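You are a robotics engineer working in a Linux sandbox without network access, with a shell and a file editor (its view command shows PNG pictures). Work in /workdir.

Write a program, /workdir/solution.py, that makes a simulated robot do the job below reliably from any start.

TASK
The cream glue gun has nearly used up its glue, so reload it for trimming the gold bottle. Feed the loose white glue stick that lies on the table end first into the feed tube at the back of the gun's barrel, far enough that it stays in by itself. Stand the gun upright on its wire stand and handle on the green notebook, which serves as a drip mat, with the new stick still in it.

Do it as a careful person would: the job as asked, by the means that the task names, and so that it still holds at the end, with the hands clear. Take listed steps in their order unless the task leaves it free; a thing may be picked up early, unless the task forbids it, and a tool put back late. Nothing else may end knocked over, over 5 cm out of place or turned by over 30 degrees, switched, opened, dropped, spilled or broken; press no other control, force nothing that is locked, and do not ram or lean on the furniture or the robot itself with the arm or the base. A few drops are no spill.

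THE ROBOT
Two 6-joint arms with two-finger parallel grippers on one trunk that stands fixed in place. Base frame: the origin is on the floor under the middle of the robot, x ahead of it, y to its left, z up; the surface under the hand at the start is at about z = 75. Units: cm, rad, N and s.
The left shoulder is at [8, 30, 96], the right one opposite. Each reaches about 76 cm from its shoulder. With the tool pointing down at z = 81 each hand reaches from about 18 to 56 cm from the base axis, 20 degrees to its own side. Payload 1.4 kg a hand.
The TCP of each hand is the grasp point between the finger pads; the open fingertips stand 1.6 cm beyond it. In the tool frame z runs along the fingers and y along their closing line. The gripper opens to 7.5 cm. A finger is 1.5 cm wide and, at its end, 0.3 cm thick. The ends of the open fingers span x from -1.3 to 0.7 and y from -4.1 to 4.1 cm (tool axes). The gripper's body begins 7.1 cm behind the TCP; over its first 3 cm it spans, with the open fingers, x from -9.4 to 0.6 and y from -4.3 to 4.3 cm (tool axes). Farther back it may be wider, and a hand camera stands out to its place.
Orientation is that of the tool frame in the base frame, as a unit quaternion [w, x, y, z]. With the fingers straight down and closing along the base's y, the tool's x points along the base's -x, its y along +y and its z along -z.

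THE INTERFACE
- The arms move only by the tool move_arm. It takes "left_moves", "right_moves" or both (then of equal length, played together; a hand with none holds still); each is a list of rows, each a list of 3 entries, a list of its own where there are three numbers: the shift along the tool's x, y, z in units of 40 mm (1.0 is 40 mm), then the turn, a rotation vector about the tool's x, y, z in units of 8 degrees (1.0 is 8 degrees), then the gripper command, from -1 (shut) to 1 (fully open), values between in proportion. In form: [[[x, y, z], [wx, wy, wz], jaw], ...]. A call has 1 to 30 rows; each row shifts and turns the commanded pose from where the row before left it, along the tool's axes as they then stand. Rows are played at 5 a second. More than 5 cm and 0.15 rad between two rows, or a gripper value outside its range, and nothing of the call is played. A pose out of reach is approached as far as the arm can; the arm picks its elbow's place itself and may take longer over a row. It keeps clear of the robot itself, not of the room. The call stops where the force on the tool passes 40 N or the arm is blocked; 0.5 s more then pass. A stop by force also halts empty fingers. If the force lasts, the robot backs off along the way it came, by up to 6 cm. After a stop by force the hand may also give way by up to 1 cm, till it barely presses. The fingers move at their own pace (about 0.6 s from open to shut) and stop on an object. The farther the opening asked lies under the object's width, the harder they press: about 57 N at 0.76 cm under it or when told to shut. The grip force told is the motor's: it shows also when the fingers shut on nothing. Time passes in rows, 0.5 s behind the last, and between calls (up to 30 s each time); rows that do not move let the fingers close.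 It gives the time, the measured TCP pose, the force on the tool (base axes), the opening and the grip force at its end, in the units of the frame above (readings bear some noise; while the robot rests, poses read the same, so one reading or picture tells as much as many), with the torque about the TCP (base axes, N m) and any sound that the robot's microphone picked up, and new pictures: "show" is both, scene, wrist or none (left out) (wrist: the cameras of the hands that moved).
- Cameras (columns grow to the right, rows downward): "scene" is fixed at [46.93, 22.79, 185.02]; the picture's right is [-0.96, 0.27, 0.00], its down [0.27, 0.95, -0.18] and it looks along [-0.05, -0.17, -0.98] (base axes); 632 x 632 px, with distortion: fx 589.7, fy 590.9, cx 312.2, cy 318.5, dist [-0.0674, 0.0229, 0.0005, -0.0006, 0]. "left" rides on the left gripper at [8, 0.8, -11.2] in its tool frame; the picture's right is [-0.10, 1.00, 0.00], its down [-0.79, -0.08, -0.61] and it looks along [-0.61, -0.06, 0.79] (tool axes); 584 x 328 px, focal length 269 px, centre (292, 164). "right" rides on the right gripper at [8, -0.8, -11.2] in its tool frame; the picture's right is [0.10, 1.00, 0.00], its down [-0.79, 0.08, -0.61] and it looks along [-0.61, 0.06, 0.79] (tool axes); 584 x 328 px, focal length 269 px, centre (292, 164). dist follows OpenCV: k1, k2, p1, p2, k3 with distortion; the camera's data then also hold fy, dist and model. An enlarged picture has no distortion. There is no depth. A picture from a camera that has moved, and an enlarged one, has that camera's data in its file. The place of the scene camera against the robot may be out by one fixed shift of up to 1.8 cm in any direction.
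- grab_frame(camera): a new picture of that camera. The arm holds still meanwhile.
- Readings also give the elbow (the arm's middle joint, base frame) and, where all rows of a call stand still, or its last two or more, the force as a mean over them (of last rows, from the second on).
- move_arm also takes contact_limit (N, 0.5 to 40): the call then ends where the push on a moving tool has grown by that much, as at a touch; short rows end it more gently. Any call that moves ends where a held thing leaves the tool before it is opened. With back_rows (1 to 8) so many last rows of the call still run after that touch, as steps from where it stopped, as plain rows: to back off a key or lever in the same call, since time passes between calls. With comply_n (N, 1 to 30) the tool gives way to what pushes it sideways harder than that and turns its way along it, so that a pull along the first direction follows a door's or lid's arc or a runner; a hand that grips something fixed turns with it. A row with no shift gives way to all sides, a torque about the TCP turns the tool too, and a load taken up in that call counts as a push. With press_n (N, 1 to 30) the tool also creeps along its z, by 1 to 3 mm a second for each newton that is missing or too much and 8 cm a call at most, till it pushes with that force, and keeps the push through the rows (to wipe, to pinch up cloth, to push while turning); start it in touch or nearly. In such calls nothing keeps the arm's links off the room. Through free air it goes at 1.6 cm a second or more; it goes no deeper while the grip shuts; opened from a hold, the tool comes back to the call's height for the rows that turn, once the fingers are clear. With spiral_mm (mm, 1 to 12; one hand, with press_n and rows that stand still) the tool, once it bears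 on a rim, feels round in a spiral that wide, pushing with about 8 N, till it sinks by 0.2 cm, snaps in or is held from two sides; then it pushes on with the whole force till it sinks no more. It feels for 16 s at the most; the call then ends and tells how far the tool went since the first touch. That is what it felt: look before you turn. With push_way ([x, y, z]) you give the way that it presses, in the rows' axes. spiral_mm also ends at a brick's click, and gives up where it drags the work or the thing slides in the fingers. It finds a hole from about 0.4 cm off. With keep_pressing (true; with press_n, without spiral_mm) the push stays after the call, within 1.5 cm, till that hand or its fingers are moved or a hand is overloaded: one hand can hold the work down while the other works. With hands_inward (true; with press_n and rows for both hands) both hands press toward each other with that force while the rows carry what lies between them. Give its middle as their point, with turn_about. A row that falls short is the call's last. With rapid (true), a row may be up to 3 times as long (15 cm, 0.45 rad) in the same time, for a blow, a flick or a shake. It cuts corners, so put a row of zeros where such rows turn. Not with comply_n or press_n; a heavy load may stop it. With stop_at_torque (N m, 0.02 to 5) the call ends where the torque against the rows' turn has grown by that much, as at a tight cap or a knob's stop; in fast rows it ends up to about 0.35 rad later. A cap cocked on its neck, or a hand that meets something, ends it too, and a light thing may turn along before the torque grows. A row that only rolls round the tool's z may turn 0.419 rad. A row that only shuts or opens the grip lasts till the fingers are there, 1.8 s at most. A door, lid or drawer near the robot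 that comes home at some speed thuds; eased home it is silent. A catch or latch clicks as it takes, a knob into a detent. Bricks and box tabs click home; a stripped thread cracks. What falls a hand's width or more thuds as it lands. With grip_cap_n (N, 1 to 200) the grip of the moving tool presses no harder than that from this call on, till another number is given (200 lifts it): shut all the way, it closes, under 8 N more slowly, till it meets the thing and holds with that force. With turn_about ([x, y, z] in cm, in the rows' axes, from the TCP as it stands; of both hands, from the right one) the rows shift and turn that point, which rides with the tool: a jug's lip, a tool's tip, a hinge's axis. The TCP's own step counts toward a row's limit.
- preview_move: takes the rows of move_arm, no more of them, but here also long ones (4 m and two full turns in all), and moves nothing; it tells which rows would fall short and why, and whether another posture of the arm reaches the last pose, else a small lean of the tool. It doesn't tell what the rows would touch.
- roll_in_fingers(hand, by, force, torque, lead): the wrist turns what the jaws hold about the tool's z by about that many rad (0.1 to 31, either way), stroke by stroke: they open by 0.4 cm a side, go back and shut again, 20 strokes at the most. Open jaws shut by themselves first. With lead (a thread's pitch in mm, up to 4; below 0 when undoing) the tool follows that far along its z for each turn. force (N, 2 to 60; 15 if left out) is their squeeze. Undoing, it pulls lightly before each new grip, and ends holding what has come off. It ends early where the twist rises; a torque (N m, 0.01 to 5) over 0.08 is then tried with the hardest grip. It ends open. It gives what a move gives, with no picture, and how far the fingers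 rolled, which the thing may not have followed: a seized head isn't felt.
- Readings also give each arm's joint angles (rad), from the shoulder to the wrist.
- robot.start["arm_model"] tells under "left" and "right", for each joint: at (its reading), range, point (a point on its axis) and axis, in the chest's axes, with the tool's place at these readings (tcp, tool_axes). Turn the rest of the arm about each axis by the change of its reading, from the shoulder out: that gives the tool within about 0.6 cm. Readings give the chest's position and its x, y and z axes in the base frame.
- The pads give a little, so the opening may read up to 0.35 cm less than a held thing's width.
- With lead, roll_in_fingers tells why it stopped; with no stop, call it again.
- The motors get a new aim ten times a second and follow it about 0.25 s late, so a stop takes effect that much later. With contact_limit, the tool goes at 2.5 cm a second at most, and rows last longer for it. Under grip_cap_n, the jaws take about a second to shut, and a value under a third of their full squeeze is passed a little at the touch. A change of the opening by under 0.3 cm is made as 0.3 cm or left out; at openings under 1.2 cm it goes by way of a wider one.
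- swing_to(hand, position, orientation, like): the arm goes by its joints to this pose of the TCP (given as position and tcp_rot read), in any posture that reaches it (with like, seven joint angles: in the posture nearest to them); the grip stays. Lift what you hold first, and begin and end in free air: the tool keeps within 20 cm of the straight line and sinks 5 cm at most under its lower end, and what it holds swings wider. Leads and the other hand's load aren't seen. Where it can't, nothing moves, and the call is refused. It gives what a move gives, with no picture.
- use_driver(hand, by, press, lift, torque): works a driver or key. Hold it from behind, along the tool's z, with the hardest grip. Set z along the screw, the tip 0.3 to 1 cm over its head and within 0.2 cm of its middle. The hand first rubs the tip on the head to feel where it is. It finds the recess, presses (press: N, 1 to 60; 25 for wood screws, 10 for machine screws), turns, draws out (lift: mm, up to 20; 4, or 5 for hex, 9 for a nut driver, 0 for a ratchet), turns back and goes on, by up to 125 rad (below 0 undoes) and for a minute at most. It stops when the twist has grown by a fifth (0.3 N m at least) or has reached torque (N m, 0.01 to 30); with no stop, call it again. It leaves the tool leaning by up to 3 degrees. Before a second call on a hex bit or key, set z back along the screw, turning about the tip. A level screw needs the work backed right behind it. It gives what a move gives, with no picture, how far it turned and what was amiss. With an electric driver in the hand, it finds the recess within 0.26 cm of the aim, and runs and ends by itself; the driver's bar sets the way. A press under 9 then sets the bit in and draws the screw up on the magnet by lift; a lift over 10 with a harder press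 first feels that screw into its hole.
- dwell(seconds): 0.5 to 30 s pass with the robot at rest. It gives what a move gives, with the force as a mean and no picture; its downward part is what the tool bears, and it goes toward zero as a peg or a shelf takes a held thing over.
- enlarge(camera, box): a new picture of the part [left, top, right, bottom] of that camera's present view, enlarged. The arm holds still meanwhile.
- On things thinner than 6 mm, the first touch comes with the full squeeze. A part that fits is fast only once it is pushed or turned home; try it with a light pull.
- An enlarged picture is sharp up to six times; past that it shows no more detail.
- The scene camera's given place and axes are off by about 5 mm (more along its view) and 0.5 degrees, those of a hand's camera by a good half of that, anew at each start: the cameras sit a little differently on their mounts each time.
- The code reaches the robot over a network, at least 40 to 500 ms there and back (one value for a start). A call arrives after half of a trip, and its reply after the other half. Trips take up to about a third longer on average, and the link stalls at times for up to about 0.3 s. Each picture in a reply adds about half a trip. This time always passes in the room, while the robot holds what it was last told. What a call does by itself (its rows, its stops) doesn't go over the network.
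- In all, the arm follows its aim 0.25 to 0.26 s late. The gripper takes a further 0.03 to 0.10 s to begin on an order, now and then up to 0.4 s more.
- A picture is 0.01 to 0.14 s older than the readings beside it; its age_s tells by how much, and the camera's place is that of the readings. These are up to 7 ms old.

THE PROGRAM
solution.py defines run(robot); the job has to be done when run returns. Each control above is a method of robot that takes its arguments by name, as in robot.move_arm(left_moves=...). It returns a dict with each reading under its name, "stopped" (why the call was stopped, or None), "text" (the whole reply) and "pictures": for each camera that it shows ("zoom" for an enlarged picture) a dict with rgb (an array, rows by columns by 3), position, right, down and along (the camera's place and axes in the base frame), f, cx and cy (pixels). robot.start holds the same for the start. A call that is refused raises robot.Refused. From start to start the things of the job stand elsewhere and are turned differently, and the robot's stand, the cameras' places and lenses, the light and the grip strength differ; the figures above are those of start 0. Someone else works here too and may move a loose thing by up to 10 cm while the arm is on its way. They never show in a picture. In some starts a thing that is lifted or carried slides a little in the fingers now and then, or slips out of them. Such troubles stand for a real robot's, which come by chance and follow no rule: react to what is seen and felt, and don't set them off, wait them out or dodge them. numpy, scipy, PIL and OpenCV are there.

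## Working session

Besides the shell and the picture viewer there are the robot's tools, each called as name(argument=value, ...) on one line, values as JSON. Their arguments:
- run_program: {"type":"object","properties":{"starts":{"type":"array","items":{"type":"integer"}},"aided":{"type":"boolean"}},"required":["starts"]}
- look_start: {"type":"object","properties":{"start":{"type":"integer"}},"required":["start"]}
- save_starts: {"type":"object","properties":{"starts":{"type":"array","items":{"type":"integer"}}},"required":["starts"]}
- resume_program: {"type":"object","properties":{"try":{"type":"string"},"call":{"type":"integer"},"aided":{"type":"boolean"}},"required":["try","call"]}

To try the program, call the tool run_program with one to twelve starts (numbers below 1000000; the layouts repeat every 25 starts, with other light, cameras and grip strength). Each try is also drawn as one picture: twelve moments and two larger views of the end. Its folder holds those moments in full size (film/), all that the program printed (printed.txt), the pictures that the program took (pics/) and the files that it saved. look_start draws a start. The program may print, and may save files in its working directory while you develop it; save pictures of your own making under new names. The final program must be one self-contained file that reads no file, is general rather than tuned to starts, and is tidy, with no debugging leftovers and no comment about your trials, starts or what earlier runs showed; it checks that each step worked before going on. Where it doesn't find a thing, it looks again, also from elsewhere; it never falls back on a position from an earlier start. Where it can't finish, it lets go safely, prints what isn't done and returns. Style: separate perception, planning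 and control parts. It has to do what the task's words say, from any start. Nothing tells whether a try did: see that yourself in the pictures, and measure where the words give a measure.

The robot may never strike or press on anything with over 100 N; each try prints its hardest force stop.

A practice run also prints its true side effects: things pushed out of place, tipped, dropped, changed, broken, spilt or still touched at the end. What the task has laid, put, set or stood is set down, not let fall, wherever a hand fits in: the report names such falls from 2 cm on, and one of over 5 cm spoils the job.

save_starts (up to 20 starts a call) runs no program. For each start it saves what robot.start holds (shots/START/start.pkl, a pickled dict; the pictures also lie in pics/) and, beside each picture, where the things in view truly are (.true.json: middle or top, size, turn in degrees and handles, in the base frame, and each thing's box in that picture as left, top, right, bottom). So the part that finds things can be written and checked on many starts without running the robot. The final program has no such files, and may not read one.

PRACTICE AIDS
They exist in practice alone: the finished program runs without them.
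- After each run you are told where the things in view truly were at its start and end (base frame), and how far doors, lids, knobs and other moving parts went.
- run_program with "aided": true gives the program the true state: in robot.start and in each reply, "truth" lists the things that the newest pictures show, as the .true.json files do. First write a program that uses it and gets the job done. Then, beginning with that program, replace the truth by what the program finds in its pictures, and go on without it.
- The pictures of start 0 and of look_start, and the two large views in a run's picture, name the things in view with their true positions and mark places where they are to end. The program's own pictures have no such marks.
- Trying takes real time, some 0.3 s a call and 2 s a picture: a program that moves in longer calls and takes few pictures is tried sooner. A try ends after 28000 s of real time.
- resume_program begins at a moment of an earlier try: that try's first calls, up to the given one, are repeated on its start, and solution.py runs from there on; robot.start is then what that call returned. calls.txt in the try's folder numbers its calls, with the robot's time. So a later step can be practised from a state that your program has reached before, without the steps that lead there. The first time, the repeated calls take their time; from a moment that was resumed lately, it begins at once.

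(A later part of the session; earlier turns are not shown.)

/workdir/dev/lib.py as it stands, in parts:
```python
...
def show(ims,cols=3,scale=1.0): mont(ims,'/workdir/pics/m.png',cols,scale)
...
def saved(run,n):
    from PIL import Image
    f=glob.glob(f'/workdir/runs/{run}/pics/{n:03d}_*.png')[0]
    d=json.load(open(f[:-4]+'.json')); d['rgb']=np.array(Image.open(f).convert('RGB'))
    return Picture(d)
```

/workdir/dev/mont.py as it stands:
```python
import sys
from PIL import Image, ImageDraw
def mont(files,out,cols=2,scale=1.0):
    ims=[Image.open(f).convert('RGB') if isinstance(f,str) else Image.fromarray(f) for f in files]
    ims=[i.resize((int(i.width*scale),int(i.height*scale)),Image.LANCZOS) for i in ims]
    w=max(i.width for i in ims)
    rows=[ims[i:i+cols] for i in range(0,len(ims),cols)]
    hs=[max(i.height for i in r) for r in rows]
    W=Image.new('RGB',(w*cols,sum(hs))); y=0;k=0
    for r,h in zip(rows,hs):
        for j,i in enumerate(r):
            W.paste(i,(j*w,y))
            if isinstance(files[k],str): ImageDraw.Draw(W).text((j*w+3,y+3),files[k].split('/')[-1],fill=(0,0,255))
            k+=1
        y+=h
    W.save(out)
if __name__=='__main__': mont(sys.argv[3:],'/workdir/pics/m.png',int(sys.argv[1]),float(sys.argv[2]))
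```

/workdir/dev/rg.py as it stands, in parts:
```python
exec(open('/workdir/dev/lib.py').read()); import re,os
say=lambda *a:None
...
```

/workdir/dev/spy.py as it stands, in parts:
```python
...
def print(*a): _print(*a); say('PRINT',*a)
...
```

run_program(starts=[436,437,438,439,440,441,442,443,444,445,446,447])

```text
start 436: the program ran to its end; ended at 159 s after 112 calls; force stops 0; side effects: none; picture: runs/057_start436/film.png
truly, at the start (base frame, cm): glue stick middle [50.0, -27.0, 75.5], turned 0.0 degrees; glue gun feed tube top [57.0, -6.2, 84.9], turned 0.0 degrees; glue gun middle [57.0, -7.3, 81.4], turned -90.0 degrees; notebook middle [58.3, 33.6, 75.6], turned -7.0 degrees; glue gun trigger middle [57.0, -8.4, 79.4], slid to -0.0 (shut 0.0, open 1.4); wooden gift tag middle [64.5, -39.0, 75.1], turned -78.0 degrees; red satin ribbon middle [70.0, -26.6, 75.2], its own corners [[58.4, -25.2, 75.0], [58.7, -28.9, 75.0], [81.4, -27.5, 75.7], [81.4, -24.2, 75.1]], 100% lying open; gold rhinestone strip middle [71.4, -20.9, 75.1], its own corners [[60.1, -21.8, 75.1], [60.3, -23.2, 75.1], [82.9, -20.7, 75.1], [82.7, -19.2, 75.1]], 100% lying open; box lid middle [67.5, -51.0, 80.2], turned -84.0 degrees; wire stand middle [57.0, -0.8, 76.0], turned to -0.0 degrees (shut 0.0, open 62.0); gift box middle [67.5, -51.0, 77.6], turned -84.0 degrees; silver rhinestone strip middle [70.2, 8.0, 75.1], its own corners [[59.6, 11.7, 75.1], [59.2, 10.2, 75.1], [81.1, 5.1, 75.1], [81.5, 6.6, 75.1]], 100% lying open; gold rosette middle [77.5, -31.0, 75.4], turned -80.0 degrees; silver rosette middle [80.0, -35.5, 75.4], turned -60.0 degrees; glue stick cup middle [66.5, -63.5, 78.0], turned -90.0 degrees; paint dish middle [77.0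, 52.0, 76.7], turned -90.0 degrees
truly, at the end (base frame, cm): glue stick middle [61.5, 37.2, 88.8], turned 170.0 degrees; glue gun feed tube top [58.9, 33.5, 86.2], turned 145.0 degrees; glue gun middle [59.5, 34.4, 82.7], turned 55.0 degrees; notebook middle [58.3, 33.6, 75.6], turned -7.0 degrees; glue gun trigger middle [60.2, 35.3, 80.7], slid to -0.0 (shut 0.0, open 1.4); heat switch middle [62.1, 35.2, 83.3], slid to 0.0 (shut 0.0, open 0.6); wire stand middle [55.8, 29.1, 77.3], turned to 0.0 degrees (shut 0.0, open 62.0); box lid middle [67.5, -51.0, 80.2], turned -84.0 degrees; wooden gift tag middle [64.5, -39.0, 75.1], turned -78.0 degrees
truly, parts that move: glue gun trigger slides from 0 (shut) to 14 (open) mm: -0 at the start, -0 to -0 on the way, -0 at the end; wire stand turns from 0 (shut) to 62 (open) degrees: -0 at the start, -0 to 0.4 on the way, 0 at the end; heat switch slides from 0 (shut) to 6 (open) mm: -0 at the start, -0 to -0 on the way, 0 at the end; dial turns from 0 (shut) to 355 (open) degrees: 0 at the start, 0 to 0 on the way, 0 at the end
Done: the stick is 3.8 cm deep in the gun, which stands on the notebook.

start 437: the program ran to its end; ended at 128 s after 120 calls; force stops 0; side effects: none; picture: runs/057_start437/film.png
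truly, at the start (base frame, cm): glue stick middle [50.0, -27.0, 75.5], turned 0.0 degrees; glue gun feed tube top [57.0, -6.2, 84.9], turned 0.0 degrees; glue gun middle [57.0, -7.3, 81.4], turned -90.0 degrees; notebook middle [49.0, 37.8, 75.6], turned -89.0 degrees; glue gun trigger middle [57.0, -8.4, 79.4], slid to -0.0 (shut 0.0, open 1.4); wooden gift tag middle [64.5, -39.0, 75.1], turned -78.0 degrees; red satin ribbon middle [70.0, -26.6, 75.2], its own corners [[58.4, -25.2, 75.0], [58.7, -28.9, 75.0], [81.4, -27.5, 75.7], [81.4, -24.2, 75.1]], 100% lying open; gold rhinestone strip middle [71.4, -20.9, 75.1], its own corners [[60.1, -21.8, 75.1], [60.3, -23.2, 75.1], [82.9, -20.7, 75.1], [82.7, -19.2, 75.1]], 100% lying open; box lid middle [67.5, -51.0, 80.2], turned -84.0 degrees; wire stand middle [57.0, -0.8, 76.0], turned to -0.0 degrees (shut 0.0, open 62.0); gift box middle [67.5, -51.0, 77.6], turned -84.0 degrees; gold rosette middle [77.5, -31.0, 75.4], turned -80.0 degrees; silver rhinestone strip middle [70.2, 8.0, 75.1], its own corners [[59.6, 11.7, 75.1], [59.2, 10.2, 75.1], [81.1, 5.1, 75.1], [81.5, 6.6, 75.1]], 100% lying open; silver rosette middle [80.0, -35.5, 75.4], turned -60.0 degrees; glue stick cup middle [66.5, -63.5, 78.0], turned -90.0 degrees
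truly, at the end (base frame, cm): glue stick middle [53.4, 35.8, 88.9], turned 75.0 degrees; glue gun feed tube top [49.4, 38.0, 86.2], turned 61.0 degrees; glue gun middle [50.3, 37.5, 82.7], turned -29.0 degrees; notebook middle [49.0, 37.8, 75.6], turned -89.0 degrees; wire stand middle [44.7, 40.6, 77.3], turned to -0.0 degrees (shut 0.0, open 62.0); heat switch middle [51.5, 34.9, 83.3], slid to 0.0 (shut 0.0, open 0.6); glue gun trigger middle [51.4, 36.9, 80.7], slid to -0.0 (shut 0.0, open 1.4); box lid middle [67.5, -51.0, 80.2], turned -84.0 degrees; wooden gift tag middle [64.5, -39.0, 75.1], turned -78.0 degrees
truly, parts that move: glue gun trigger slides from 0 (shut) to 14 (open) mm: -0 at the start, -0 to -0 on the way, -0 at the end; wire stand turns from 0 (shut) to 62 (open) degrees: -0 at the start, -0 to 0.5 on the way, -0 at the end; heat switch slides from 0 (shut) to 6 (open) mm: 0 at the start, 0 to 0 on the way, 0 at the end; dial turns from 0 (shut) to 355 (open) degrees: 0 at the start, 0 to 0 on the way, 0 at the end
Done: the stick is 3.8 cm deep in the gun, which stands on the notebook.

start 438: the program ran to its end; ended at 191 s after 127 calls; force stops 0; side effects: none; picture: runs/057_start438/film.png
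truly, at the start (base frame, cm): glue stick middle [50.0, -22.0, 75.5], turned 0.0 degrees; glue gun feed tube top [57.0, -1.2, 84.9], turned 0.0 degrees; glue gun middle [57.0, -2.3, 81.4], turned -90.0 degrees; notebook middle [44.7, 28.7, 75.6], turned 160.0 degrees; wooden gift tag middle [64.5, -34.0, 75.1], turned -78.0 degrees; glue gun trigger middle [57.0, -3.4, 79.4], slid to -0.0 (shut 0.0, open 1.4); box lid middle [67.5, -46.0, 80.2], turned -84.0 degrees; wire stand middle [57.0, 4.2, 76.0], turned to -0.0 degrees (shut 0.0, open 62.0); red satin ribbon middle [70.0, -21.6, 75.2], its own corners [[58.4, -20.2, 75.0], [58.7, -23.9, 75.0], [81.4, -22.5, 75.7], [81.4, -19.2, 75.1]], 100% lying open; gift box middle [67.5, -46.0, 77.6], turned -84.0 degrees; gold rhinestone strip middle [71.4, -15.9, 75.1], its own corners [[60.1, -16.8, 75.1], [60.3, -18.2, 75.1], [82.9, -15.7, 75.1], [82.7, -14.2, 75.1]], 100% lying open; silver rhinestone strip middle [70.2, 13.0, 75.1], its own corners [[59.6, 16.7, 75.1], [59.2, 15.2, 75.1], [81.1, 10.1, 75.1], [81.5, 11.6, 75.1]], 100% lying open; gold rosette middle [77.5, -26.0, 75.4], turned -80.0 degrees; glue stick cup middle [66.5, -58.5, 78.0], turned -90.0 degrees; silver rosette middle [80.0, -30.5, 75.4], turned -60.0 degrees
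truly, at the end (base frame, cm): glue stick middle [47.7, 31.0, 88.8], turned 28.0 degrees; glue gun feed tube top [44.4, 28.0, 86.2], turned 132.0 degrees; glue gun middle [45.2, 28.8, 82.7], turned 42.0 degrees; notebook middle [44.7, 28.7, 75.6], turned 160.0 degrees; heat switch middle [48.0, 29.0, 83.3], slid to 0.0 (shut 0.0, open 0.6); glue gun trigger middle [46.1, 29.6, 80.7], slid to -0.0 (shut 0.0, open 1.4); wire stand middle [40.4, 24.4, 77.3], turned to 0.2 degrees (shut 0.0, open 62.0); box lid middle [67.5, -46.0, 80.2], turned -84.0 degrees
truly, parts that move: glue gun trigger slides from 0 (shut) to 14 (open) mm: -0 at the start, -0 to -0 on the way, -0 at the end; wire stand turns from 0 (shut) to 62 (open) degrees: -0 at the start, -0 to 0.7 on the way, 0.2 at the end; heat switch slides from 0 (shut) to 6 (open) mm: 0 at the start, 0 to 0 on the way, 0 at the end; red socket switch turns from -11 (shut) to 11 (open) degrees: 11 at the start, 11 to 11 on the way, 11 at the end
Done: the stick is 3.8 cm deep in the gun, which stands on the notebook.

start 439: the program ran to its end; ended at 162 s after 126 calls; force stops 0; side effects: none; picture: runs/057_start439/film.png
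truly, at the start (base frame, cm): glue stick middle [55.0, -27.0, 75.5], turned 0.0 degrees; glue gun feed tube top [62.0, -6.2, 84.9], turned 0.0 degrees; glue gun middle [62.0, -7.3, 81.4], turned -90.0 degrees; notebook middle [71.3, 35.8, 75.7], turned -82.0 degrees; glue gun trigger middle [62.0, -8.4, 79.4], slid to -0.0 (shut 0.0, open 1.4); wooden gift tag middle [69.5, -39.0, 75.1], turned -78.0 degrees; red satin ribbon middle [75.0, -26.6, 75.2], its own corners [[63.4, -25.2, 75.0], [63.7, -28.9, 75.0], [86.4, -27.5, 75.7], [86.4, -24.2, 75.1]], 100% lying open; wire stand middle [62.0, -0.8, 76.0], turned to -0.0 degrees (shut 0.0, open 62.0); box lid middle [72.5, -51.0, 80.2], turned -84.0 degrees; gold rhinestone strip middle [76.4, -20.9, 75.1], its own corners [[65.1, -21.8, 75.1], [65.3, -23.2, 75.1], [87.9, -20.7, 75.1], [87.7, -19.2, 75.1]], 100% lying open; gift box middle [72.5, -51.0, 77.6], turned -84.0 degrees; silver rhinestone strip middle [75.2, 8.0, 75.1], its own corners [[64.6, 11.7, 75.1], [64.2, 10.2, 75.1], [86.1, 5.1, 75.1], [86.5, 6.6, 75.1]], 100% lying open; gold rosette middle [82.5, -31.0, 75.4], turned -80.0 degrees
truly, at the end (base frame, cm): glue stick middle [75.5, 33.6, 88.8], turned 112.0 degrees; glue gun feed tube top [71.2, 35.3, 86.2], turned 69.0 degrees; glue gun middle [72.2, 34.9, 82.7], turned -21.0 degrees; notebook middle [71.3, 35.8, 75.7], turned -82.0 degrees; wire stand middle [66.2, 37.1, 77.3], turned to -0.0 degrees (shut 0.0, open 62.0)
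truly, parts that move: glue gun trigger slides from 0 (shut) to 14 (open) mm: -0 at the start, -0 to -0 on the way, -0 at the end; wire stand turns from 0 (shut) to 62 (open) degrees: -0 at the start, -0 to 0.7 on the way, -0 at the end; heat switch slides from 0 (shut) to 6 (open) mm: 0 at the start, 0 to 0 on the way, -0 at the end; dial turns from 0 (shut) to 355 (open) degrees: 0 at the start, 0 to 0 on the way, 0 at the end
Done: the stick is 3.7 cm deep in the gun, which stands on the notebook.

start 440: the program ran to its end; ended at 144 s after 113 calls; force stops 0; side effects: none; picture: runs/057_start440/film.png
truly, at the start (base frame, cm): glue stick middle [55.0, -22.0, 75.5], turned 0.0 degrees; glue gun feed tube top [62.0, -1.2, 84.9], turned 0.0 degrees; glue gun middle [62.0, -2.3, 81.4], turned -90.0 degrees; notebook middle [53.3, 41.6, 75.6], turned 94.0 degrees; wooden gift tag middle [69.5, -34.0, 75.1], turned -78.0 degrees; heat switch middle [60.3, -4.5, 82.0], slid to 0.0 (shut 0.0, open 0.6); glue gun trigger middle [62.0, -3.4, 79.4], slid to -0.0 (shut 0.0, open 1.4); wire stand middle [62.0, 4.2, 76.0], turned to -0.0 degrees (shut 0.0, open 62.0); box lid middle [72.5, -46.0, 80.2], turned -84.0 degrees; gift box middle [72.5, -46.0, 77.6], turned -84.0 degrees; red satin ribbon middle [75.0, -21.6, 75.2], its own corners [[63.4, -20.2, 75.0], [63.7, -23.9, 75.0], [86.4, -22.5, 75.7], [86.4, -19.2, 75.1]], 100% lying open; gold rhinestone strip middle [76.4, -15.9, 75.1], its own corners [[65.1, -16.8, 75.1], [65.3, -18.2, 75.1], [87.9, -15.7, 75.1], [87.7, -14.2, 75.1]], 100% lying open; silver rhinestone strip middle [75.2, 13.0, 75.1], its own corners [[64.6, 16.7, 75.1], [64.2, 15.2, 75.1], [86.1, 10.1, 75.1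], [86.5, 11.6, 75.1]], 100% lying open; glue stick cup middle [71.5, -58.5, 78.0], turned -90.0 degrees
truly, at the end (base frame, cm): glue stick middle [57.6, 39.8, 88.7], turned 108.0 degrees; glue gun feed tube top [53.6, 41.7, 86.2], turned 65.0 degrees; glue gun middle [54.5, 41.3, 82.7], turned -25.0 degrees; notebook middle [53.3, 41.6, 75.6], turned 94.0 degrees; wire stand middle [48.7, 44.0, 77.3], turned to -0.0 degrees (shut 0.0, open 62.0); heat switch middle [55.8, 38.8, 83.3], slid to 0.0 (shut 0.0, open 0.6); glue gun trigger middle [55.6, 40.8, 80.7], slid to -0.0 (shut 0.0, open 1.4)
truly, parts that move: heat switch slides from 0 (shut) to 6 (open) mm: 0 at the start, 0 to 0 on the way, 0 at the end; glue gun trigger slides from 0 (shut) to 14 (open) mm: -0 at the start, -0 to -0 on the way, -0 at the end; wire stand turns from 0 (shut) to 62 (open) degrees: -0 at the start, -0 to 0.5 on the way, -0 at the end; dial turns from 0 (shut) to 355 (open) degrees: 0 at the start, 0 to 0 on the way, 0 at the end
Done: the stick is 3.8 cm deep in the gun, which stands on the notebook.

start 441: the program ran to its end; ended at 176 s after 148 calls; force stops 0; side effects: none; picture: runs/057_start441/film.png
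truly, at the start (base frame, cm): glue stick middle [50.0, -22.0, 75.5], turned 0.0 degrees; glue gun feed tube top [57.0, -1.2, 84.9], turned 0.0 degrees; glue gun middle [57.0, -2.3, 81.4], turned -90.0 degrees; notebook middle [51.1, 33.8, 75.6], turned -165.0 degrees; wooden gift tag middle [64.5, -34.0, 75.1], turned -78.0 degrees; heat switch middle [55.3, -4.5, 82.0], slid to 0.0 (shut 0.0, open 0.6); box lid middle [67.5, -46.0, 80.2], turned -84.0 degrees; glue gun trigger middle [57.0, -3.4, 79.4], slid to -0.0 (shut 0.0, open 1.4); wire stand middle [57.0, 4.2, 76.0], turned to -0.0 degrees (shut 0.0, open 62.0); gift box middle [67.5, -46.0, 77.6], turned -84.0 degrees; red satin ribbon middle [70.0, -21.6, 75.2], its own corners [[58.4, -20.2, 75.0], [58.7, -23.9, 75.0], [81.4, -22.5, 75.7], [81.4, -19.2, 75.1]], 100% lying open; silver rhinestone strip middle [70.2, 13.0, 75.1], its own corners [[59.6, 16.7, 75.1], [59.2, 15.2, 75.1], [81.1, 10.1, 75.1], [81.5, 11.6, 75.1]], 100% lying open; gold rhinestone strip middle [71.4, -15.9, 75.1], its own corners [[60.1, -16.8, 75.1], [60.3, -18.2, 75.1], [82.9, -15.7, 75.1], [82.7, -14.2, 75.1]], 100% lying open; gold rosette middle [77.5, -26.0, 75.4], turned -80.0 degrees; glue stick cup middle [66.5, -58.5, 78.0], turned -90.0 degrees
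truly, at the end (base frame, cm): glue stick middle [54.2, 30.6, 88.8], turned 102.0 degrees; glue gun feed tube top [51.2, 33.8, 86.2], turned 43.0 degrees; glue gun middle [51.9, 33.0, 82.7], turned -47.0 degrees; notebook middle [51.1, 33.8, 75.6], turned -165.0 degrees; wire stand middle [47.5, 37.6, 77.3], turned to -0.0 degrees (shut 0.0, open 62.0); heat switch middle [52.3, 30.2, 83.3], slid to 0.0 (shut 0.0, open 0.6); glue gun trigger middle [52.7, 32.1, 80.7], slid to -0.0 (shut 0.0, open 1.4); box lid middle [67.5, -46.0, 80.2], turned -84.0 degrees; wooden gift tag middle [64.5, -34.0, 75.1], turned -78.0 degrees; gift box middle [67.5, -46.0, 77.6], turned -84.0 degrees
truly, parts that move: heat switch slides from 0 (shut) to 6 (open) mm: 0 at the start, 0 to 0 on the way, 0 at the end; glue gun trigger slides from 0 (shut) to 14 (open) mm: -0 at the start, -0 to -0 on the way, -0 at the end; wire stand turns from 0 (shut) to 62 (open) degrees: -0 at the start, -0 to 0.3 on the way, -0 at the end; dial turns from 0 (shut) to 355 (open) degrees: 0 at the start, 0 to 0 on the way, 0 at the end
Done: the stick is 3.8 cm deep in the gun, which stands on the notebook.

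start 442: the program ran to its end; ended at 162 s after 120 calls; force stops 0; side effects: none; picture: runs/057_start442/film.png
truly, at the start (base frame, cm): glue stick middle [50.0, -22.0, 75.5], turned 0.0 degrees; glue gun feed tube top [57.0, -1.2, 84.9], turned 0.0 degrees; glue gun middle [57.0, -2.3, 81.4], turned -90.0 degrees; notebook middle [47.3, 42.3, 75.6], turned 167.0 degrees; wooden gift tag middle [64.5, -34.0, 75.1], turned -78.0 degrees; heat switch middle [55.3, -4.5, 82.0], slid to 0.0 (shut 0.0, open 0.6); box lid middle [67.5, -46.0, 80.2], turned -84.0 degrees; glue gun trigger middle [57.0, -3.4, 79.4], slid to -0.0 (shut 0.0, open 1.4); wire stand middle [57.0, 4.2, 76.0], turned to -0.0 degrees (shut 0.0, open 62.0); gift box middle [67.5, -46.0, 77.6], turned -84.0 degrees; red satin ribbon middle [70.0, -21.6, 75.2], its own corners [[58.4, -20.2, 75.0], [58.7, -23.9, 75.0], [81.4, -22.5, 75.7], [81.4, -19.2, 75.1]], 100% lying open; gold rhinestone strip middle [71.4, -15.9, 75.1], its own corners [[60.1, -16.8, 75.1], [60.3, -18.2, 75.1], [82.9, -15.7, 75.1], [82.7, -14.2, 75.1]], 100% lying open; silver rhinestone strip middle [70.2, 13.0, 75.1], its own corners [[59.6, 16.7, 75.1], [59.2, 15.2, 75.1], [81.1, 10.1, 75.1], [81.5, 11.6, 75.1]], 100% lying open; gold rosette middle [77.5, -26.0, 75.4], turned -80.0 degrees; glue stick cup middle [66.5, -58.5, 78.0], turned -90.0 degrees; silver rosette middle [80.0, -30.5, 75.4], turned -60.0 degrees
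truly, at the end (base frame, cm): glue stick middle [50.0, 45.7, 88.9], turned -41.0 degrees; glue gun feed tube top [47.2, 42.4, 86.2], turned 140.0 degrees; glue gun middle [47.9, 43.2, 82.7], turned 50.0 degrees; notebook middle [47.3, 42.3, 75.6], turned 167.0 degrees; heat switch middle [50.7, 43.8, 83.3], slid to 0.0 (shut 0.0, open 0.6); glue gun trigger middle [48.7, 44.1, 80.7], slid to -0.0 (shut 0.0, open 1.4); wire stand middle [43.8, 38.3, 77.3], turned to -0.0 degrees (shut 0.0, open 62.0); box lid middle [67.5, -46.0, 80.2], turned -84.0 degrees; wooden gift tag middle [64.5, -34.0, 75.1], turned -78.0 degrees; gift box middle [67.5, -46.0, 77.6], turned -84.0 degrees
truly, parts that move: heat switch slides from 0 (shut) to 6 (open) mm: 0 at the start, 0 to 0 on the way, 0 at the end; glue gun trigger slides from 0 (shut) to 14 (open) mm: -0 at the start, -0 to -0 on the way, -0 at the end; wire stand turns from 0 (shut) to 62 (open) degrees: -0 at the start, -0 to 1.1 on the way, -0 at the end; dial turns from 0 (shut) to 355 (open) degrees: 0 at the start, 0 to 0 on the way, 0 at the end
Done: the stick is 3.9 cm deep in the gun, which stands on the notebook.

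start 443: the program ran to its end; ended at 147 s after 120 calls; force stops 0; side effects: none; picture: runs/057_start443/film.png
truly, at the start (base frame, cm): glue stick middle [55.0, -27.0, 75.5], turned 0.0 degrees; glue gun feed tube top [62.0, -6.2, 84.9], turned 0.0 degrees; glue gun middle [62.0, -7.3, 81.4], turned -90.0 degrees; notebook middle [61.4, 37.6, 75.6], turned 56.0 degrees; glue gun trigger middle [62.0, -8.4, 79.4], slid to -0.0 (shut 0.0, open 1.4); wooden gift tag middle [69.5, -39.0, 75.1], turned -78.0 degrees; red satin ribbon middle [75.0, -26.6, 75.2], its own corners [[63.4, -25.2, 75.0], [63.7, -28.9, 75.0], [86.4, -27.5, 75.7], [86.4, -24.2, 75.1]], 100% lying open; wire stand middle [62.0, -0.8, 76.0], turned to -0.0 degrees (shut 0.0, open 62.0); box lid middle [72.5, -51.0, 80.2], turned -84.0 degrees; gold rhinestone strip middle [76.4, -20.9, 75.1], its own corners [[65.1, -21.8, 75.1], [65.3, -23.2, 75.1], [87.9, -20.7, 75.1], [87.7, -19.2, 75.1]], 100% lying open; gift box middle [72.5, -51.0, 77.6], turned -84.0 degrees; silver rhinestone strip middle [75.2, 8.0, 75.1], its own corners [[64.6, 11.7, 75.1], [64.2, 10.2, 75.1], [86.1, 5.1, 75.1], [86.5, 6.6, 75.1]], 100% lying open; gold rosette middle [82.5, -31.0, 75.4], turned -80.0 degrees
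truly, at the end (base frame, cm): glue stick middle [66.2, 37.4, 88.7], turned 121.0 degrees; glue gun feed tube top [61.8, 37.9, 86.2], turned 84.0 degrees; glue gun middle [62.8, 37.8, 82.7], turned -6.0 degrees; notebook middle [61.4, 37.6, 75.6], turned 56.0 degrees; wire stand middle [56.4, 38.4, 77.3], turned to -0.0 degrees (shut 0.0, open 62.0); heat switch middle [64.9, 35.9, 83.3], slid to 0.0 (shut 0.0, open 0.6); glue gun trigger middle [64.0, 37.6, 80.7], slid to -0.0 (shut 0.0, open 1.4)
truly, parts that move: glue gun trigger slides from 0 (shut) to 14 (open) mm: -0 at the start, -0 to -0 on the way, -0 at the end; wire stand turns from 0 (shut) to 62 (open) degrees: -0 at the start, -0 to 0.3 on the way, -0 at the end; heat switch slides from 0 (shut) to 6 (open) mm: 0 at the start, 0 to 0 on the way, 0 at the end; dial turns from 0 (shut) to 355 (open) degrees: 0 at the start, 0 to 0 on the way, 0 at the end
Done: the stick is 3.7 cm deep in the gun, which stands on the notebook.

start 444: the program ran to its end; ended at 147 s after 111 calls; force stops 0; side effects: none; picture: runs/057_start444/film.png
truly, at the start (base frame, cm): glue stick middle [50.0, -22.0, 75.5], turned 0.0 degrees; glue gun feed tube top [57.0, -1.2, 84.9], turned 0.0 degrees; glue gun middle [57.0, -2.3, 81.4], turned -90.0 degrees; notebook middle [52.0, 38.5, 75.6], turned 94.0 degrees; wooden gift tag middle [64.5, -34.0, 75.1], turned -78.0 degrees; heat switch middle [55.3, -4.5, 82.0], slid to 0.0 (shut 0.0, open 0.6); glue gun trigger middle [57.0, -3.4, 79.4], slid to -0.0 (shut 0.0, open 1.4); box lid middle [67.5, -46.0, 80.2], turned -84.0 degrees; wire stand middle [57.0, 4.2, 76.0], turned to -0.0 degrees (shut 0.0, open 62.0); red satin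 ribbon middle [70.0, -21.6, 75.2], its own corners [[58.4, -20.2, 75.0], [58.7, -23.9, 75.0], [81.4, -22.5, 75.7], [81.4, -19.2, 75.1]], 100% lying open; gift box middle [67.5, -46.0, 77.6], turned -84.0 degrees; gold rhinestone strip middle [71.4, -15.9, 75.1], its own corners [[60.1, -16.8, 75.1], [60.3, -18.2, 75.1], [82.9, -15.7, 75.1], [82.7, -14.2, 75.1]], 100% lying open; silver rhinestone strip middle [70.2, 13.0, 75.1], its own corners [[59.6, 16.7, 75.1], [59.2, 15.2, 75.1], [81.1, 10.1, 75.1], [81.5, 11.6, 75.1]], 100% lying open; gold rosette middle [77.5, -26.0, 75.4], turned -80.0 degrees; glue stick cup middle [66.5, -58.5, 78.0], turned -90.0 degrees; silver rosette middle [80.0, -30.5, 75.4], turned -60.0 degrees
truly, at the end (base frame, cm): glue stick middle [56.1, 37.4, 88.8], turned 134.0 degrees; glue gun feed tube top [52.2, 39.2, 86.2], turned 65.0 degrees; glue gun middle [53.1, 38.8, 82.7], turned -25.0 degrees; notebook middle [52.0, 38.5, 75.6], turned 94.0 degrees; wire stand middle [47.3, 41.5, 77.3], turned to -0.0 degrees (shut 0.0, open 62.0); heat switch middle [54.5, 36.3, 83.3], slid to 0.0 (shut 0.0, open 0.6); glue gun trigger middle [54.2, 38.3, 80.7], slid to -0.0 (shut 0.0, open 1.4); box lid middle [67.5, -46.0, 80.2], turned -84.0 degrees; wooden gift tag middle [64.5, -34.0, 75.1], turned -78.0 degrees
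truly, parts that move: heat switch slides from 0 (shut) to 6 (open) mm: 0 at the start, 0 to 0 on the way, 0 at the end; glue gun trigger slides from 0 (shut) to 14 (open) mm: -0 at the start, -0 to -0 on the way, -0 at the end; wire stand turns from 0 (shut) to 62 (open) degrees: -0 at the start, -0 to 0.6 on the way, -0 at the end; dial turns from 0 (shut) to 355 (open) degrees: 0 at the start, 0 to 0 on the way, 0 at the end
Done: the stick is 4.0 cm deep in the gun, which stands on the notebook.

start 445: the program ran to its end; ended at 139 s after 108 calls; force stops 0; side effects: none; picture: runs/057_start445/film.png
truly, at the start (base frame, cm): glue stick middle [50.0, -27.0, 75.5], turned 0.0 degrees; glue gun feed tube top [57.0, -6.2, 84.9], turned 0.0 degrees; glue gun middle [57.0, -7.3, 81.4], turned -90.0 degrees; notebook middle [55.7, 28.8, 75.6], turned -39.0 degrees; glue gun trigger middle [57.0, -8.4, 79.4], slid to -0.0 (shut 0.0, open 1.4); wooden gift tag middle [64.5, -39.0, 75.1], turned -78.0 degrees; red satin ribbon middle [70.0, -26.6, 75.2], its own corners [[58.4, -25.2, 75.0], [58.7, -28.9, 75.0], [81.4, -27.5, 75.7], [81.4, -24.2, 75.1]], 100% lying open; gold rhinestone strip middle [71.4, -20.9, 75.1], its own corners [[60.1, -21.8, 75.1], [60.3, -23.2, 75.1], [82.9, -20.7, 75.1], [82.7, -19.2, 75.1]], 100% lying open; box lid middle [67.5, -51.0, 80.2], turned -84.0 degrees; wire stand middle [57.0, -0.8, 76.0], turned to -0.0 degrees (shut 0.0, open 62.0); gift box middle [67.5, -51.0, 77.6], turned -84.0 degrees; gold rosette middle [77.5, -31.0, 75.4], turned -80.0 degrees; silver rhinestone strip middle [70.2, 8.0, 75.1], its own corners [[59.6, 11.7, 75.1], [59.2, 10.2, 75.1], [81.1, 5.1, 75.1], [81.5, 6.6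, 75.1]], 100% lying open; silver rosette middle [80.0, -35.5, 75.4], turned -60.0 degrees; glue stick cup middle [66.5, -63.5, 78.0], turned -90.0 degrees; paint dish middle [77.0, 52.0, 76.7], turned -90.0 degrees
truly, at the end (base frame, cm): glue stick middle [59.9, 30.3, 88.7], turned 172.0 degrees; glue gun feed tube top [56.0, 28.7, 86.2], turned 113.0 degrees; glue gun middle [57.0, 29.1, 82.7], turned 23.0 degrees; notebook middle [55.7, 28.8, 75.6], turned -39.0 degrees; wire stand middle [51.0, 26.6, 77.3], turned to -0.0 degrees (shut 0.0, open 62.0); glue gun trigger middle [58.1, 29.5, 80.7], slid to -0.0 (shut 0.0, open 1.4); heat switch middle [59.7, 28.4, 83.3], slid to 0.0 (shut 0.0, open 0.6); box lid middle [67.5, -51.0, 80.2], turned -84.0 degrees; wooden gift tag middle [64.5, -39.0, 75.1], turned -78.0 degrees
truly, parts that move: glue gun trigger slides from 0 (shut) to 14 (open) mm: -0 at the start, -0 to -0 on the way, -0 at the end; wire stand turns from 0 (shut) to 62 (open) degrees: -0 at the start, -0 to 0.5 on the way, -0 at the end; heat switch slides from 0 (shut) to 6 (open) mm: 0 at the start, 0 to 0 on the way, 0 at the end; dial turns from 0 (shut) to 355 (open) degrees: 0 at the start, 0 to 0 on the way, 0 at the end
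Done: the stick is 5.7 cm deep in the gun, which stands on the notebook.

start 446: the program ran to its end; ended at 175 s after 117 calls; force stops 0; side effects: none; picture: runs/057_start446/film.png
truly, at the start (base frame, cm): glue stick middle [50.0, -27.0, 75.5], turned 0.0 degrees; glue gun feed tube top [57.0, -6.2, 84.9], turned 0.0 degrees; glue gun middle [57.0, -7.3, 81.4], turned -90.0 degrees; notebook middle [59.6, 31.3, 75.6], turned 67.0 degrees; glue gun trigger middle [57.0, -8.4, 79.4], slid to -0.0 (shut 0.0, open 1.4); wooden gift tag middle [64.5, -39.0, 75.1], turned -78.0 degrees; red satin ribbon middle [70.0, -26.6, 75.2], its own corners [[58.4, -25.2, 75.0], [58.7, -28.9, 75.0], [81.4, -27.5, 75.7], [81.4, -24.2, 75.1]], 100% lying open; gold rhinestone strip middle [71.4, -20.9, 75.1], its own corners [[60.1, -21.8, 75.1], [60.3, -23.2, 75.1], [82.9, -20.7, 75.1], [82.7, -19.2, 75.1]], 100% lying open; box lid middle [67.5, -51.0, 80.2], turned -84.0 degrees; wire stand middle [57.0, -0.8, 76.0], turned to -0.0 degrees (shut 0.0, open 62.0); gift box middle [67.5, -51.0, 77.6], turned -84.0 degrees; silver rhinestone strip middle [70.2, 8.0, 75.1], its own corners [[59.6, 11.7, 75.1], [59.2, 10.2, 75.1], [81.1, 5.1, 75.1], [81.5, 6.6, 75.1]], 100% lying open; gold rosette middle [77.5, -31.0, 75.4], turned -80.0 degrees; silver rosette middle [80.0, -35.5, 75.4], turned -60.0 degrees; glue stick cup middle [66.5, -63.5, 78.0], turned -90.0 degrees
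truly, at the end (base frame, cm): glue stick middle [62.8, 28.3, 88.8], turned -70.0 degrees; glue gun feed tube top [59.9, 31.8, 86.2], turned 39.0 degrees; glue gun middle [60.6, 31.0, 82.7], turned -51.0 degrees; notebook middle [59.6, 31.3, 75.6], turned 67.0 degrees; wire stand middle [56.6, 36.0, 77.3], turned to -0.0 degrees (shut 0.0, open 62.0); heat switch middle [60.7, 28.2, 83.3], slid to 0.0 (shut 0.0, open 0.6); glue gun trigger middle [61.3, 30.1, 80.7], slid to -0.0 (shut 0.0, open 1.4); box lid middle [67.5, -51.0, 80.2], turned -84.0 degrees; wooden gift tag middle [64.5, -39.0, 75.1], turned -78.0 degrees
truly, parts that move: glue gun trigger slides from 0 (shut) to 14 (open) mm: -0 at the start, -0 to -0 on the way, -0 at the end; wire stand turns from 0 (shut) to 62 (open) degrees: -0 at the start, -0 to 0.6 on the way, -0 at the end; heat switch slides from 0 (shut) to 6 (open) mm: 0 at the start, 0 to 0 on the way, 0 at the end; red socket switch turns from -11 (shut) to 11 (open) degrees: 11 at the start, 11 to 11 on the way, 11 at the end; dial turns from 0 (shut) to 355 (open) degrees: 0 at the start, 0 to 0 on the way, 0 at the end
Done: the stick is 3.8 cm deep in the gun, which stands on the notebook.

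start 447: the program ran to its end; ended at 143 s after 115 calls; force stops 0; side effects: none; picture: runs/057_start447/film.png
truly, at the start (base frame, cm): glue stick middle [50.0, -27.0, 75.5], turned 0.0 degrees; glue gun feed tube top [57.0, -6.2, 84.9], turned 0.0 degrees; glue gun middle [57.0, -7.3, 81.4], turned -90.0 degrees; notebook middle [46.6, 24.9, 75.6], turned 123.0 degrees; glue gun trigger middle [57.0, -8.4, 79.4], slid to -0.0 (shut 0.0, open 1.4); wooden gift tag middle [64.5, -39.0, 75.1], turned -78.0 degrees; red satin ribbon middle [70.0, -26.6, 75.2], its own corners [[58.4, -25.2, 75.0], [58.7, -28.9, 75.0], [81.4, -27.5, 75.7], [81.4, -24.2, 75.1]], 100% lying open; gold rhinestone strip middle [71.4, -20.9, 75.1], its own corners [[60.1, -21.8, 75.1], [60.3, -23.2, 75.1], [82.9, -20.7, 75.1], [82.7, -19.2, 75.1]], 100% lying open; box lid middle [67.5, -51.0, 80.2], turned -84.0 degrees; wire stand middle [57.0, -0.8, 76.0], turned to -0.0 degrees (shut 0.0, open 62.0); gift box middle [67.5, -51.0, 77.6], turned -84.0 degrees; silver rhinestone strip middle [70.2, 8.0, 75.1], its own corners [[59.6, 11.7, 75.1], [59.2, 10.2, 75.1], [81.1, 5.1, 75.1], [81.5, 6.6, 75.1]], 100% lying open; glue stick cup middle [66.5, -63.5, 78.0], turned -90.0 degrees
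truly, at the end (base frame, cm): glue stick middle [51.0, 25.6, 88.7], turned 150.0 degrees; glue gun feed tube top [46.6, 25.0, 86.2], turned 96.0 degrees; glue gun middle [47.7, 25.1, 82.7], turned 6.0 degrees; notebook middle [46.6, 24.9, 75.6], turned 123.0 degrees; heat switch middle [50.1, 23.7, 83.3], slid to 0.0 (shut 0.0, open 0.6); wire stand middle [41.3, 24.5, 77.3], turned to -0.0 degrees (shut 0.0, open 62.0); glue gun trigger middle [48.9, 25.3, 80.7], slid to -0.0 (shut 0.0, open 1.4); box lid middle [67.5, -51.0, 80.2], turned -84.0 degrees; wooden gift tag middle [64.5, -39.0, 75.1], turned -78.0 degrees
truly, parts that move: glue gun trigger slides from 0 (shut) to 14 (open) mm: -0 at the start, -0 to -0 on the way, -0 at the end; wire stand turns from 0 (shut) to 62 (open) degrees: -0 at the start, -0 to 1.2 on the way, -0 at the end; heat switch slides from 0 (shut) to 6 (open) mm: 0 at the start, 0 to 0 on the way, 0 at the end
Done: the stick is 3.8 cm deep in the gun, which stands on the notebook.
```

```bash
cd /workdir && export OMP_NUM_THREADS=1 && python3 dev/topview.py 057 all 436 437 438 439 440 441 442 443 444 445 446 447; ls runs/057_start445 runs/057_start445/pics | head -120; cat runs/057_start445/calls.txt | cut -c1-160 | sed -n 55,112p; cat dev/lib.py
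```

```text
436 /134_scene.png 112
437 /136_scene.png 120
438 /152_scene.png 127
439 /146_scene.png 126
440 /131_scene.png 113
441 /171_scene.png 148
442 /142_scene.png 120
443 /139_scene.png 120
444 /131_scene.png 111
445 /126_scene.png 108
446 /141_scene.png 117
447 /134_scene.png 115
runs/057_start445:
calls.txt
film
film.png
pics
printed.txt
solution.py

runs/057_start445/pics:
000_left.json
000_left.png
000_right.json
000_right.png
000_scene.json
000_scene.png
001_scene.json
001_scene.png
002_left.json
002_left.png
003_right.json
003_right.png
004_scene.json
004_scene.png
005_zoom.json
005_zoom.png
006_scene.json
006_scene.png
007_zoom.json
007_zoom.png
010_scene.json
010_scene.png
011_zoom.json
011_zoom.png
012_zoom.json
012_zoom.png
018_zoom.json
018_zoom.png
022_zoom.json
022_zoom.png
025_zoom.json
025_zoom.png
029_zoom.json
029_zoom.png
031_scene.json
031_scene.png
032_zoom.json
032_zoom.png
033_zoom.json
033_zoom.png
038_zoom.json
038_zoom.png
040_zoom.json
040_zoom.png
044_zoom.json
044_zoom.png
048_zoom.json
048_zoom.png
054_zoom.json
054_zoom.png
055_zoom.json
055_zoom.png
059_zoom.json
059_zoom.png
060_zoom.json
060_zoom.png
062_zoom.json
062_zoom.png
063_zoom.json
063_zoom.png
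069_zoom.json
069_zoom.png
070_zoom.json
070_zoom.png
078_zoom.json
078_zoom.png
080_zoom.json
080_zoom.png
082_zoom.json
082_zoom.png
083_zoom.json
083_zoom.png
091_zoom.json
091_zoom.png
092_zoom.json
092_zoom.png
095_zoom.json
095_zoom.png
101_zoom.json
101_zoom.png
103_zoom.json
103_zoom.png
104_zoom.json
104_zoom.png
115_zoom.json
115_zoom.png
116_zoom.json
116_zoom.png
124_zoom.json
124_zoom.png
125_zoom.json
125_zoom.png
126_scene.json
126_scene.png
127_zoom.json
127_zoom.png
55 64.2 s enlarge
56 67.1 s move_arm
57 69.9 s move_arm
58 72.3 s move_arm
59 72.5 s enlarge
60 73.0 s enlarge
61 74.5 s move_arm
62 76.5 s move_arm
63 78.4 s move_arm
64 80.2 s move_arm
65 82.0 s move_arm
66 83.4 s move_arm
67 83.6 s enlarge
68 84.0 s enlarge
69 86.1 s move_arm
70 86.3 s enlarge
71 86.7 s enlarge
72 89.5 s move_arm
73 91.5 s move_arm
74 93.1 s move_arm
75 94.7 s move_arm
76 96.3 s move_arm
77 96.5 s enlarge
78 97.0 s enlarge
79 100.6 s move_arm
80 100.9 s enlarge
81 102.9 s move_arm
82 105.5 s move_arm
83 110.3 s move_arm
84 112.5 s move_arm
85 112.8 s enlarge
86 114.7 s move_arm
87 115.0 s enlarge
88 115.5 s enlarge
89 116.7 s move_arm
90 117.6 s move_arm
91 118.6 s move_arm
92 119.5 s move_arm
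93 120.5 s move_arm
94 121.5 s move_arm
95 122.6 s move_arm
96 124.5 s move_arm
97 124.8 s enlarge
98 125.2 s enlarge
99 126.8 s move_arm
100 128.4 s move_arm
101 129.9 s move_arm
102 132.5 s move_arm
103 133.7 s move_arm
104 136.7 s move_arm
105 136.9 s enlarge
106 137.5 s enlarge
107 138.1 s grab_frame
108 138.5 s enlarge
import glob,pickle,sys,json,time
sys.path.insert(0,'/workdir/dev')
exec(compile(''.join(open(f).read() for f in sorted(glob.glob('/workdir/src/*.py'))),'/workdir/solution_all.py','exec'))
from mont import mont
np.set_printoptions(precision=2,suppress=True,linewidth=200)
def draw(pic,items,scale=1.0):
    im=cv2.resize(pic.rgb,None,fx=scale,fy=scale,interpolation=cv2.INTER_CUBIC)
    for parts,pose in items:
        pl,n,o=outline(parts,pose,pic,.2)
        for u,k in zip((pic.project(pose(pl))+.5)*scale-.5,o):
            cv2.circle(im,(int(u[0]*16),int(u[1]*16)),14,{'black':(0,255,0),'cream':(0,0,255),'white':(255,0,255)}.get(parts[k].colour,(0,255,255)),-1,cv2.LINE_AA,4)
    return im
def load(run): return pickle.load(open(sorted(glob.glob(f'/workdir/runs/{run}*/log.pkl'),key=len)[0],'rb'))
def tr(rep,name):
    for t in rep.get('truth') or []:
        if t['name']==name: return t
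def say(*a): print(*a)
def pose_at(L,i,side):
    r=[x for n,x in L[:i+1] if side+'_position' in x][-1]; w,x,y,z=r[side+'_tcp_rot']
    return Pose(r[side+'_position'],Rotation.from_quat([x,y,z,w]).as_matrix())
def pic_at(L,i): return Picture(list(L[i][1]['pictures'].values())[0])
def models(st):
    chest=Pose(st["chest position"],np.array(st["chest axes"]).T); return [ArmModel(st['arm_model'][s],chest) for s in('left','right')]
def show(ims,cols=3,scale=1.0): mont(ims,'/workdir/pics/m.png',cols,scale)
def tdepth(): return None
def gt(): return None
def true_gun(r):
    g,tb,ws=(tr(r,k) for k in('glue gun','glue gun feed tube','wire stand'))
    if not(g and tb and ws): return None
    W=np.array([g['centre'],g['handles'][0],tb['top'],ws['pivot'],ws['handles'][0]])
    M=np.array([[0,-7.3,81.4],[0,-13.4,79.2],[0,-6.2,84.9],[0,-.6,78.7],[0,-.9,75.2]])-[0,-9.63,75]
    R=Rotation.align_vectors(W-W.mean(0),M-M.mean(0))[0].as_matrix()
    return Pose(W.mean(0)-R@M.mean(0),R)
def lines(run,key):
    import re
    d=sorted(glob.glob(f'/workdir/runs/{run}*'),key=len)[0]
    return [(int(re.match(r'\[(\d+)\]',l).group(1)),l.strip()) for l in open(d+'/log.txt') if key in l]
def tg(L,i):
    while true_gun(L[i][1]) is None: i-=1
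    return true_gun(L[i][1])
def saved(run,n):
    from PIL import Image
    f=glob.glob(f'/workdir/runs/{run}/pics/{n:03d}_*.png')[0]
    d=json.load(open(f[:-4]+'.json')); d['rgb']=np.array(Image.open(f).convert('RGB'))
    return Picture(d)
```

View /workdir/pics/all.png

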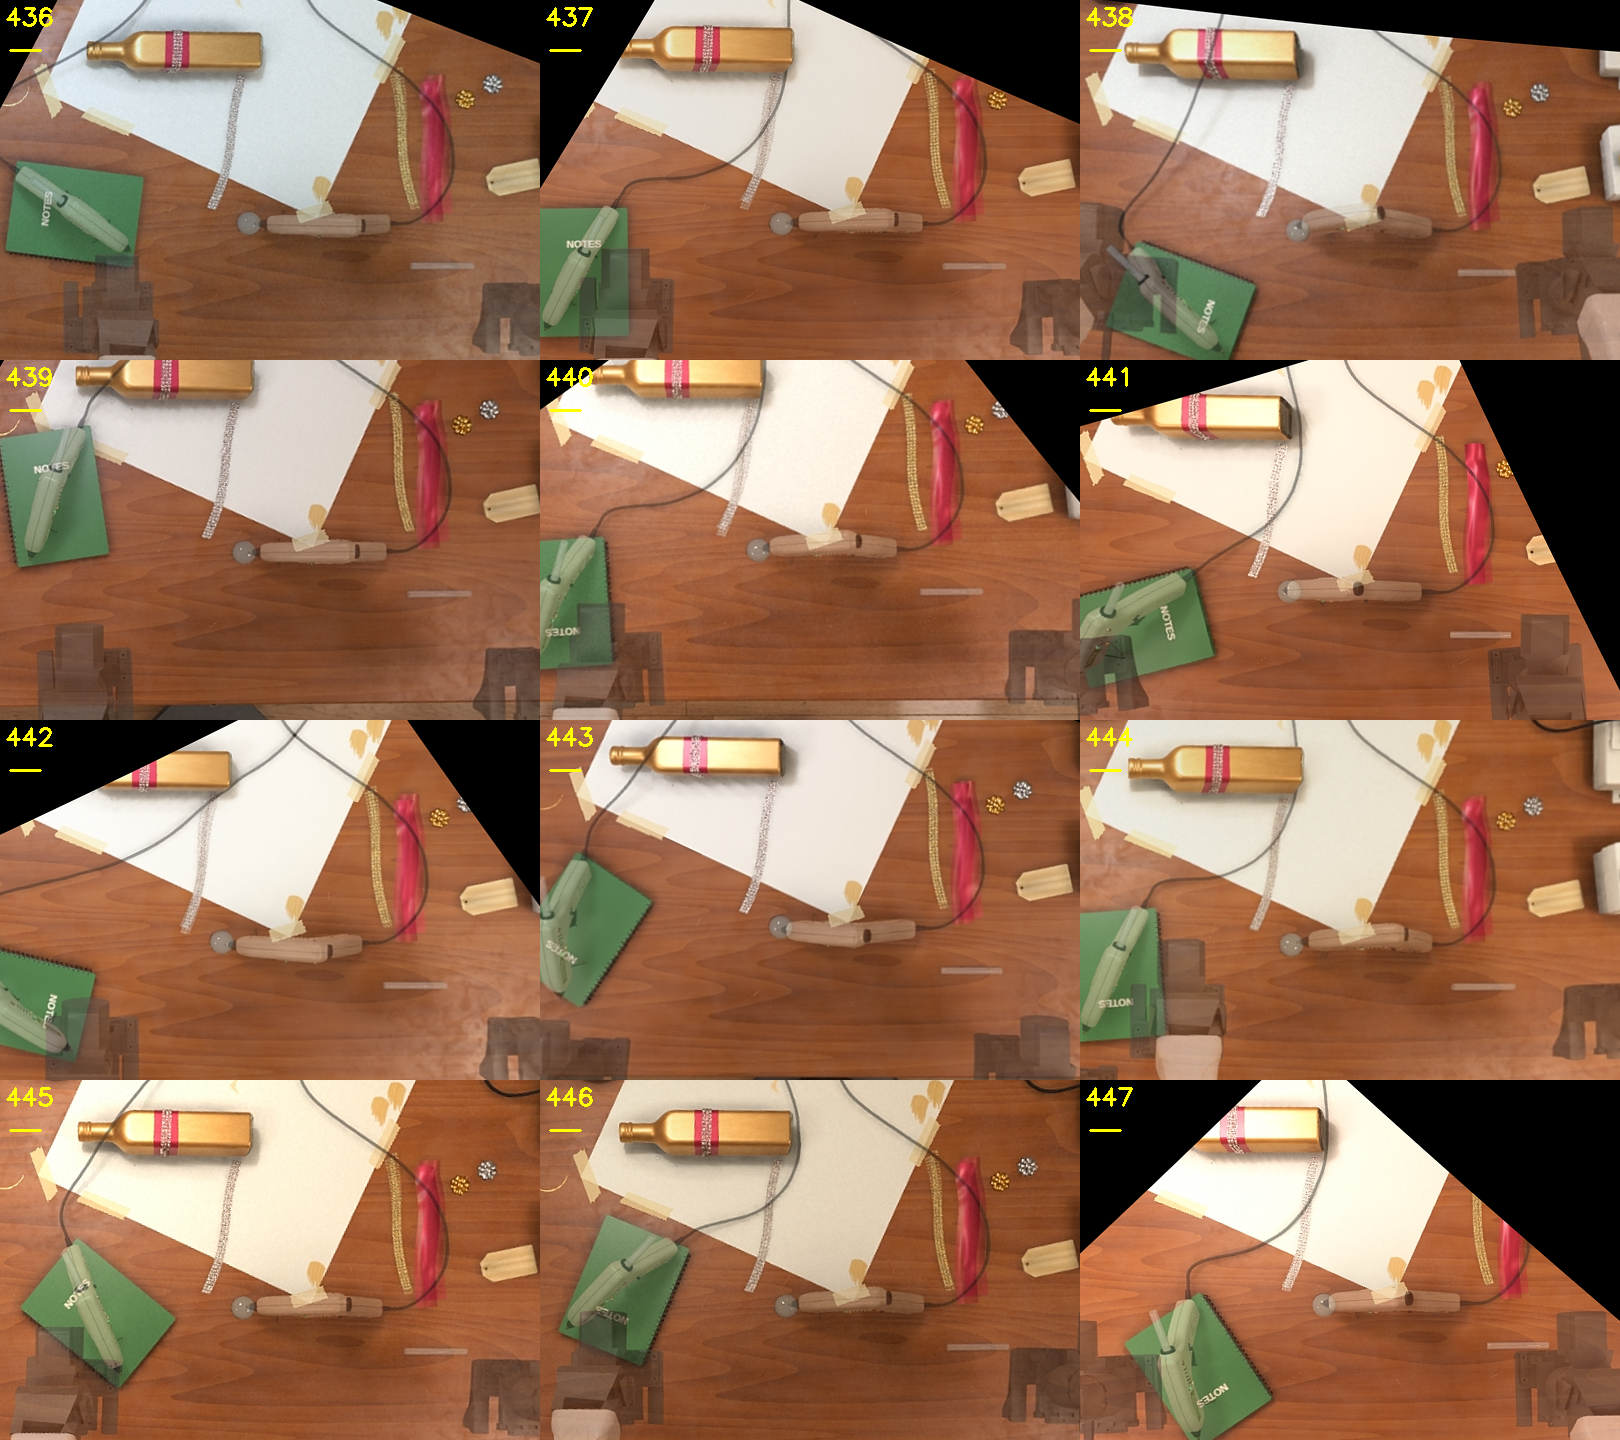

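```bash
cd /workdir && export OMP_NUM_THREADS=1 && cat > dev/u1.py <<'E'
exec(open('/workdir/dev/lib.py').read())
ims=[saved('057_start445',n).rgb for n in (91,92,124,125)]
show(ims,2,1.0)
import re
# true depths from the reports
T={436:([61.5,37.2,88.8],[58.9,33.5,86.2]),437:([53.4,35.8,88.9],[49.4,38.0,86.2]),438:([47.7,31.0,88.8],[44.4,28.0,86.2]),439:([75.5,33.6,88.8],[71.2,35.3,86.2]),440:([57.6,39.8,88.7],[53.6,41.7,86.2]),441:([54.2,30.6,88.8],[51.2,33.8,86.2]),442:([50.0,45.7,88.9],[47.2,42.4,86.2]),443:([66.2,37.4,88.7],[61.8,37.9,86.2]),444:([56.1,37.4,88.8],[52.2,39.2,86.2]),445:([59.9,30.3,88.7],[56.0,28.7,86.2]),446:([62.8,28.3,88.8],[59.9,31.8,86.2]),447:([51.0,25.6,88.7],[46.6,25.0,86.2])}
for k,(a,b) in T.items(): print(k, round(4-(np.linalg.norm(np.subtract(a,b))-5),2))
E
python3 dev/u1.py
```

```text
436 3.78
437 3.7
438 3.84
439 3.7
440 3.91
441 3.9
442 3.9
443 3.91
444 3.98
445 4.1
446 3.76
447 3.9
```

View /workdir/pics/m.png

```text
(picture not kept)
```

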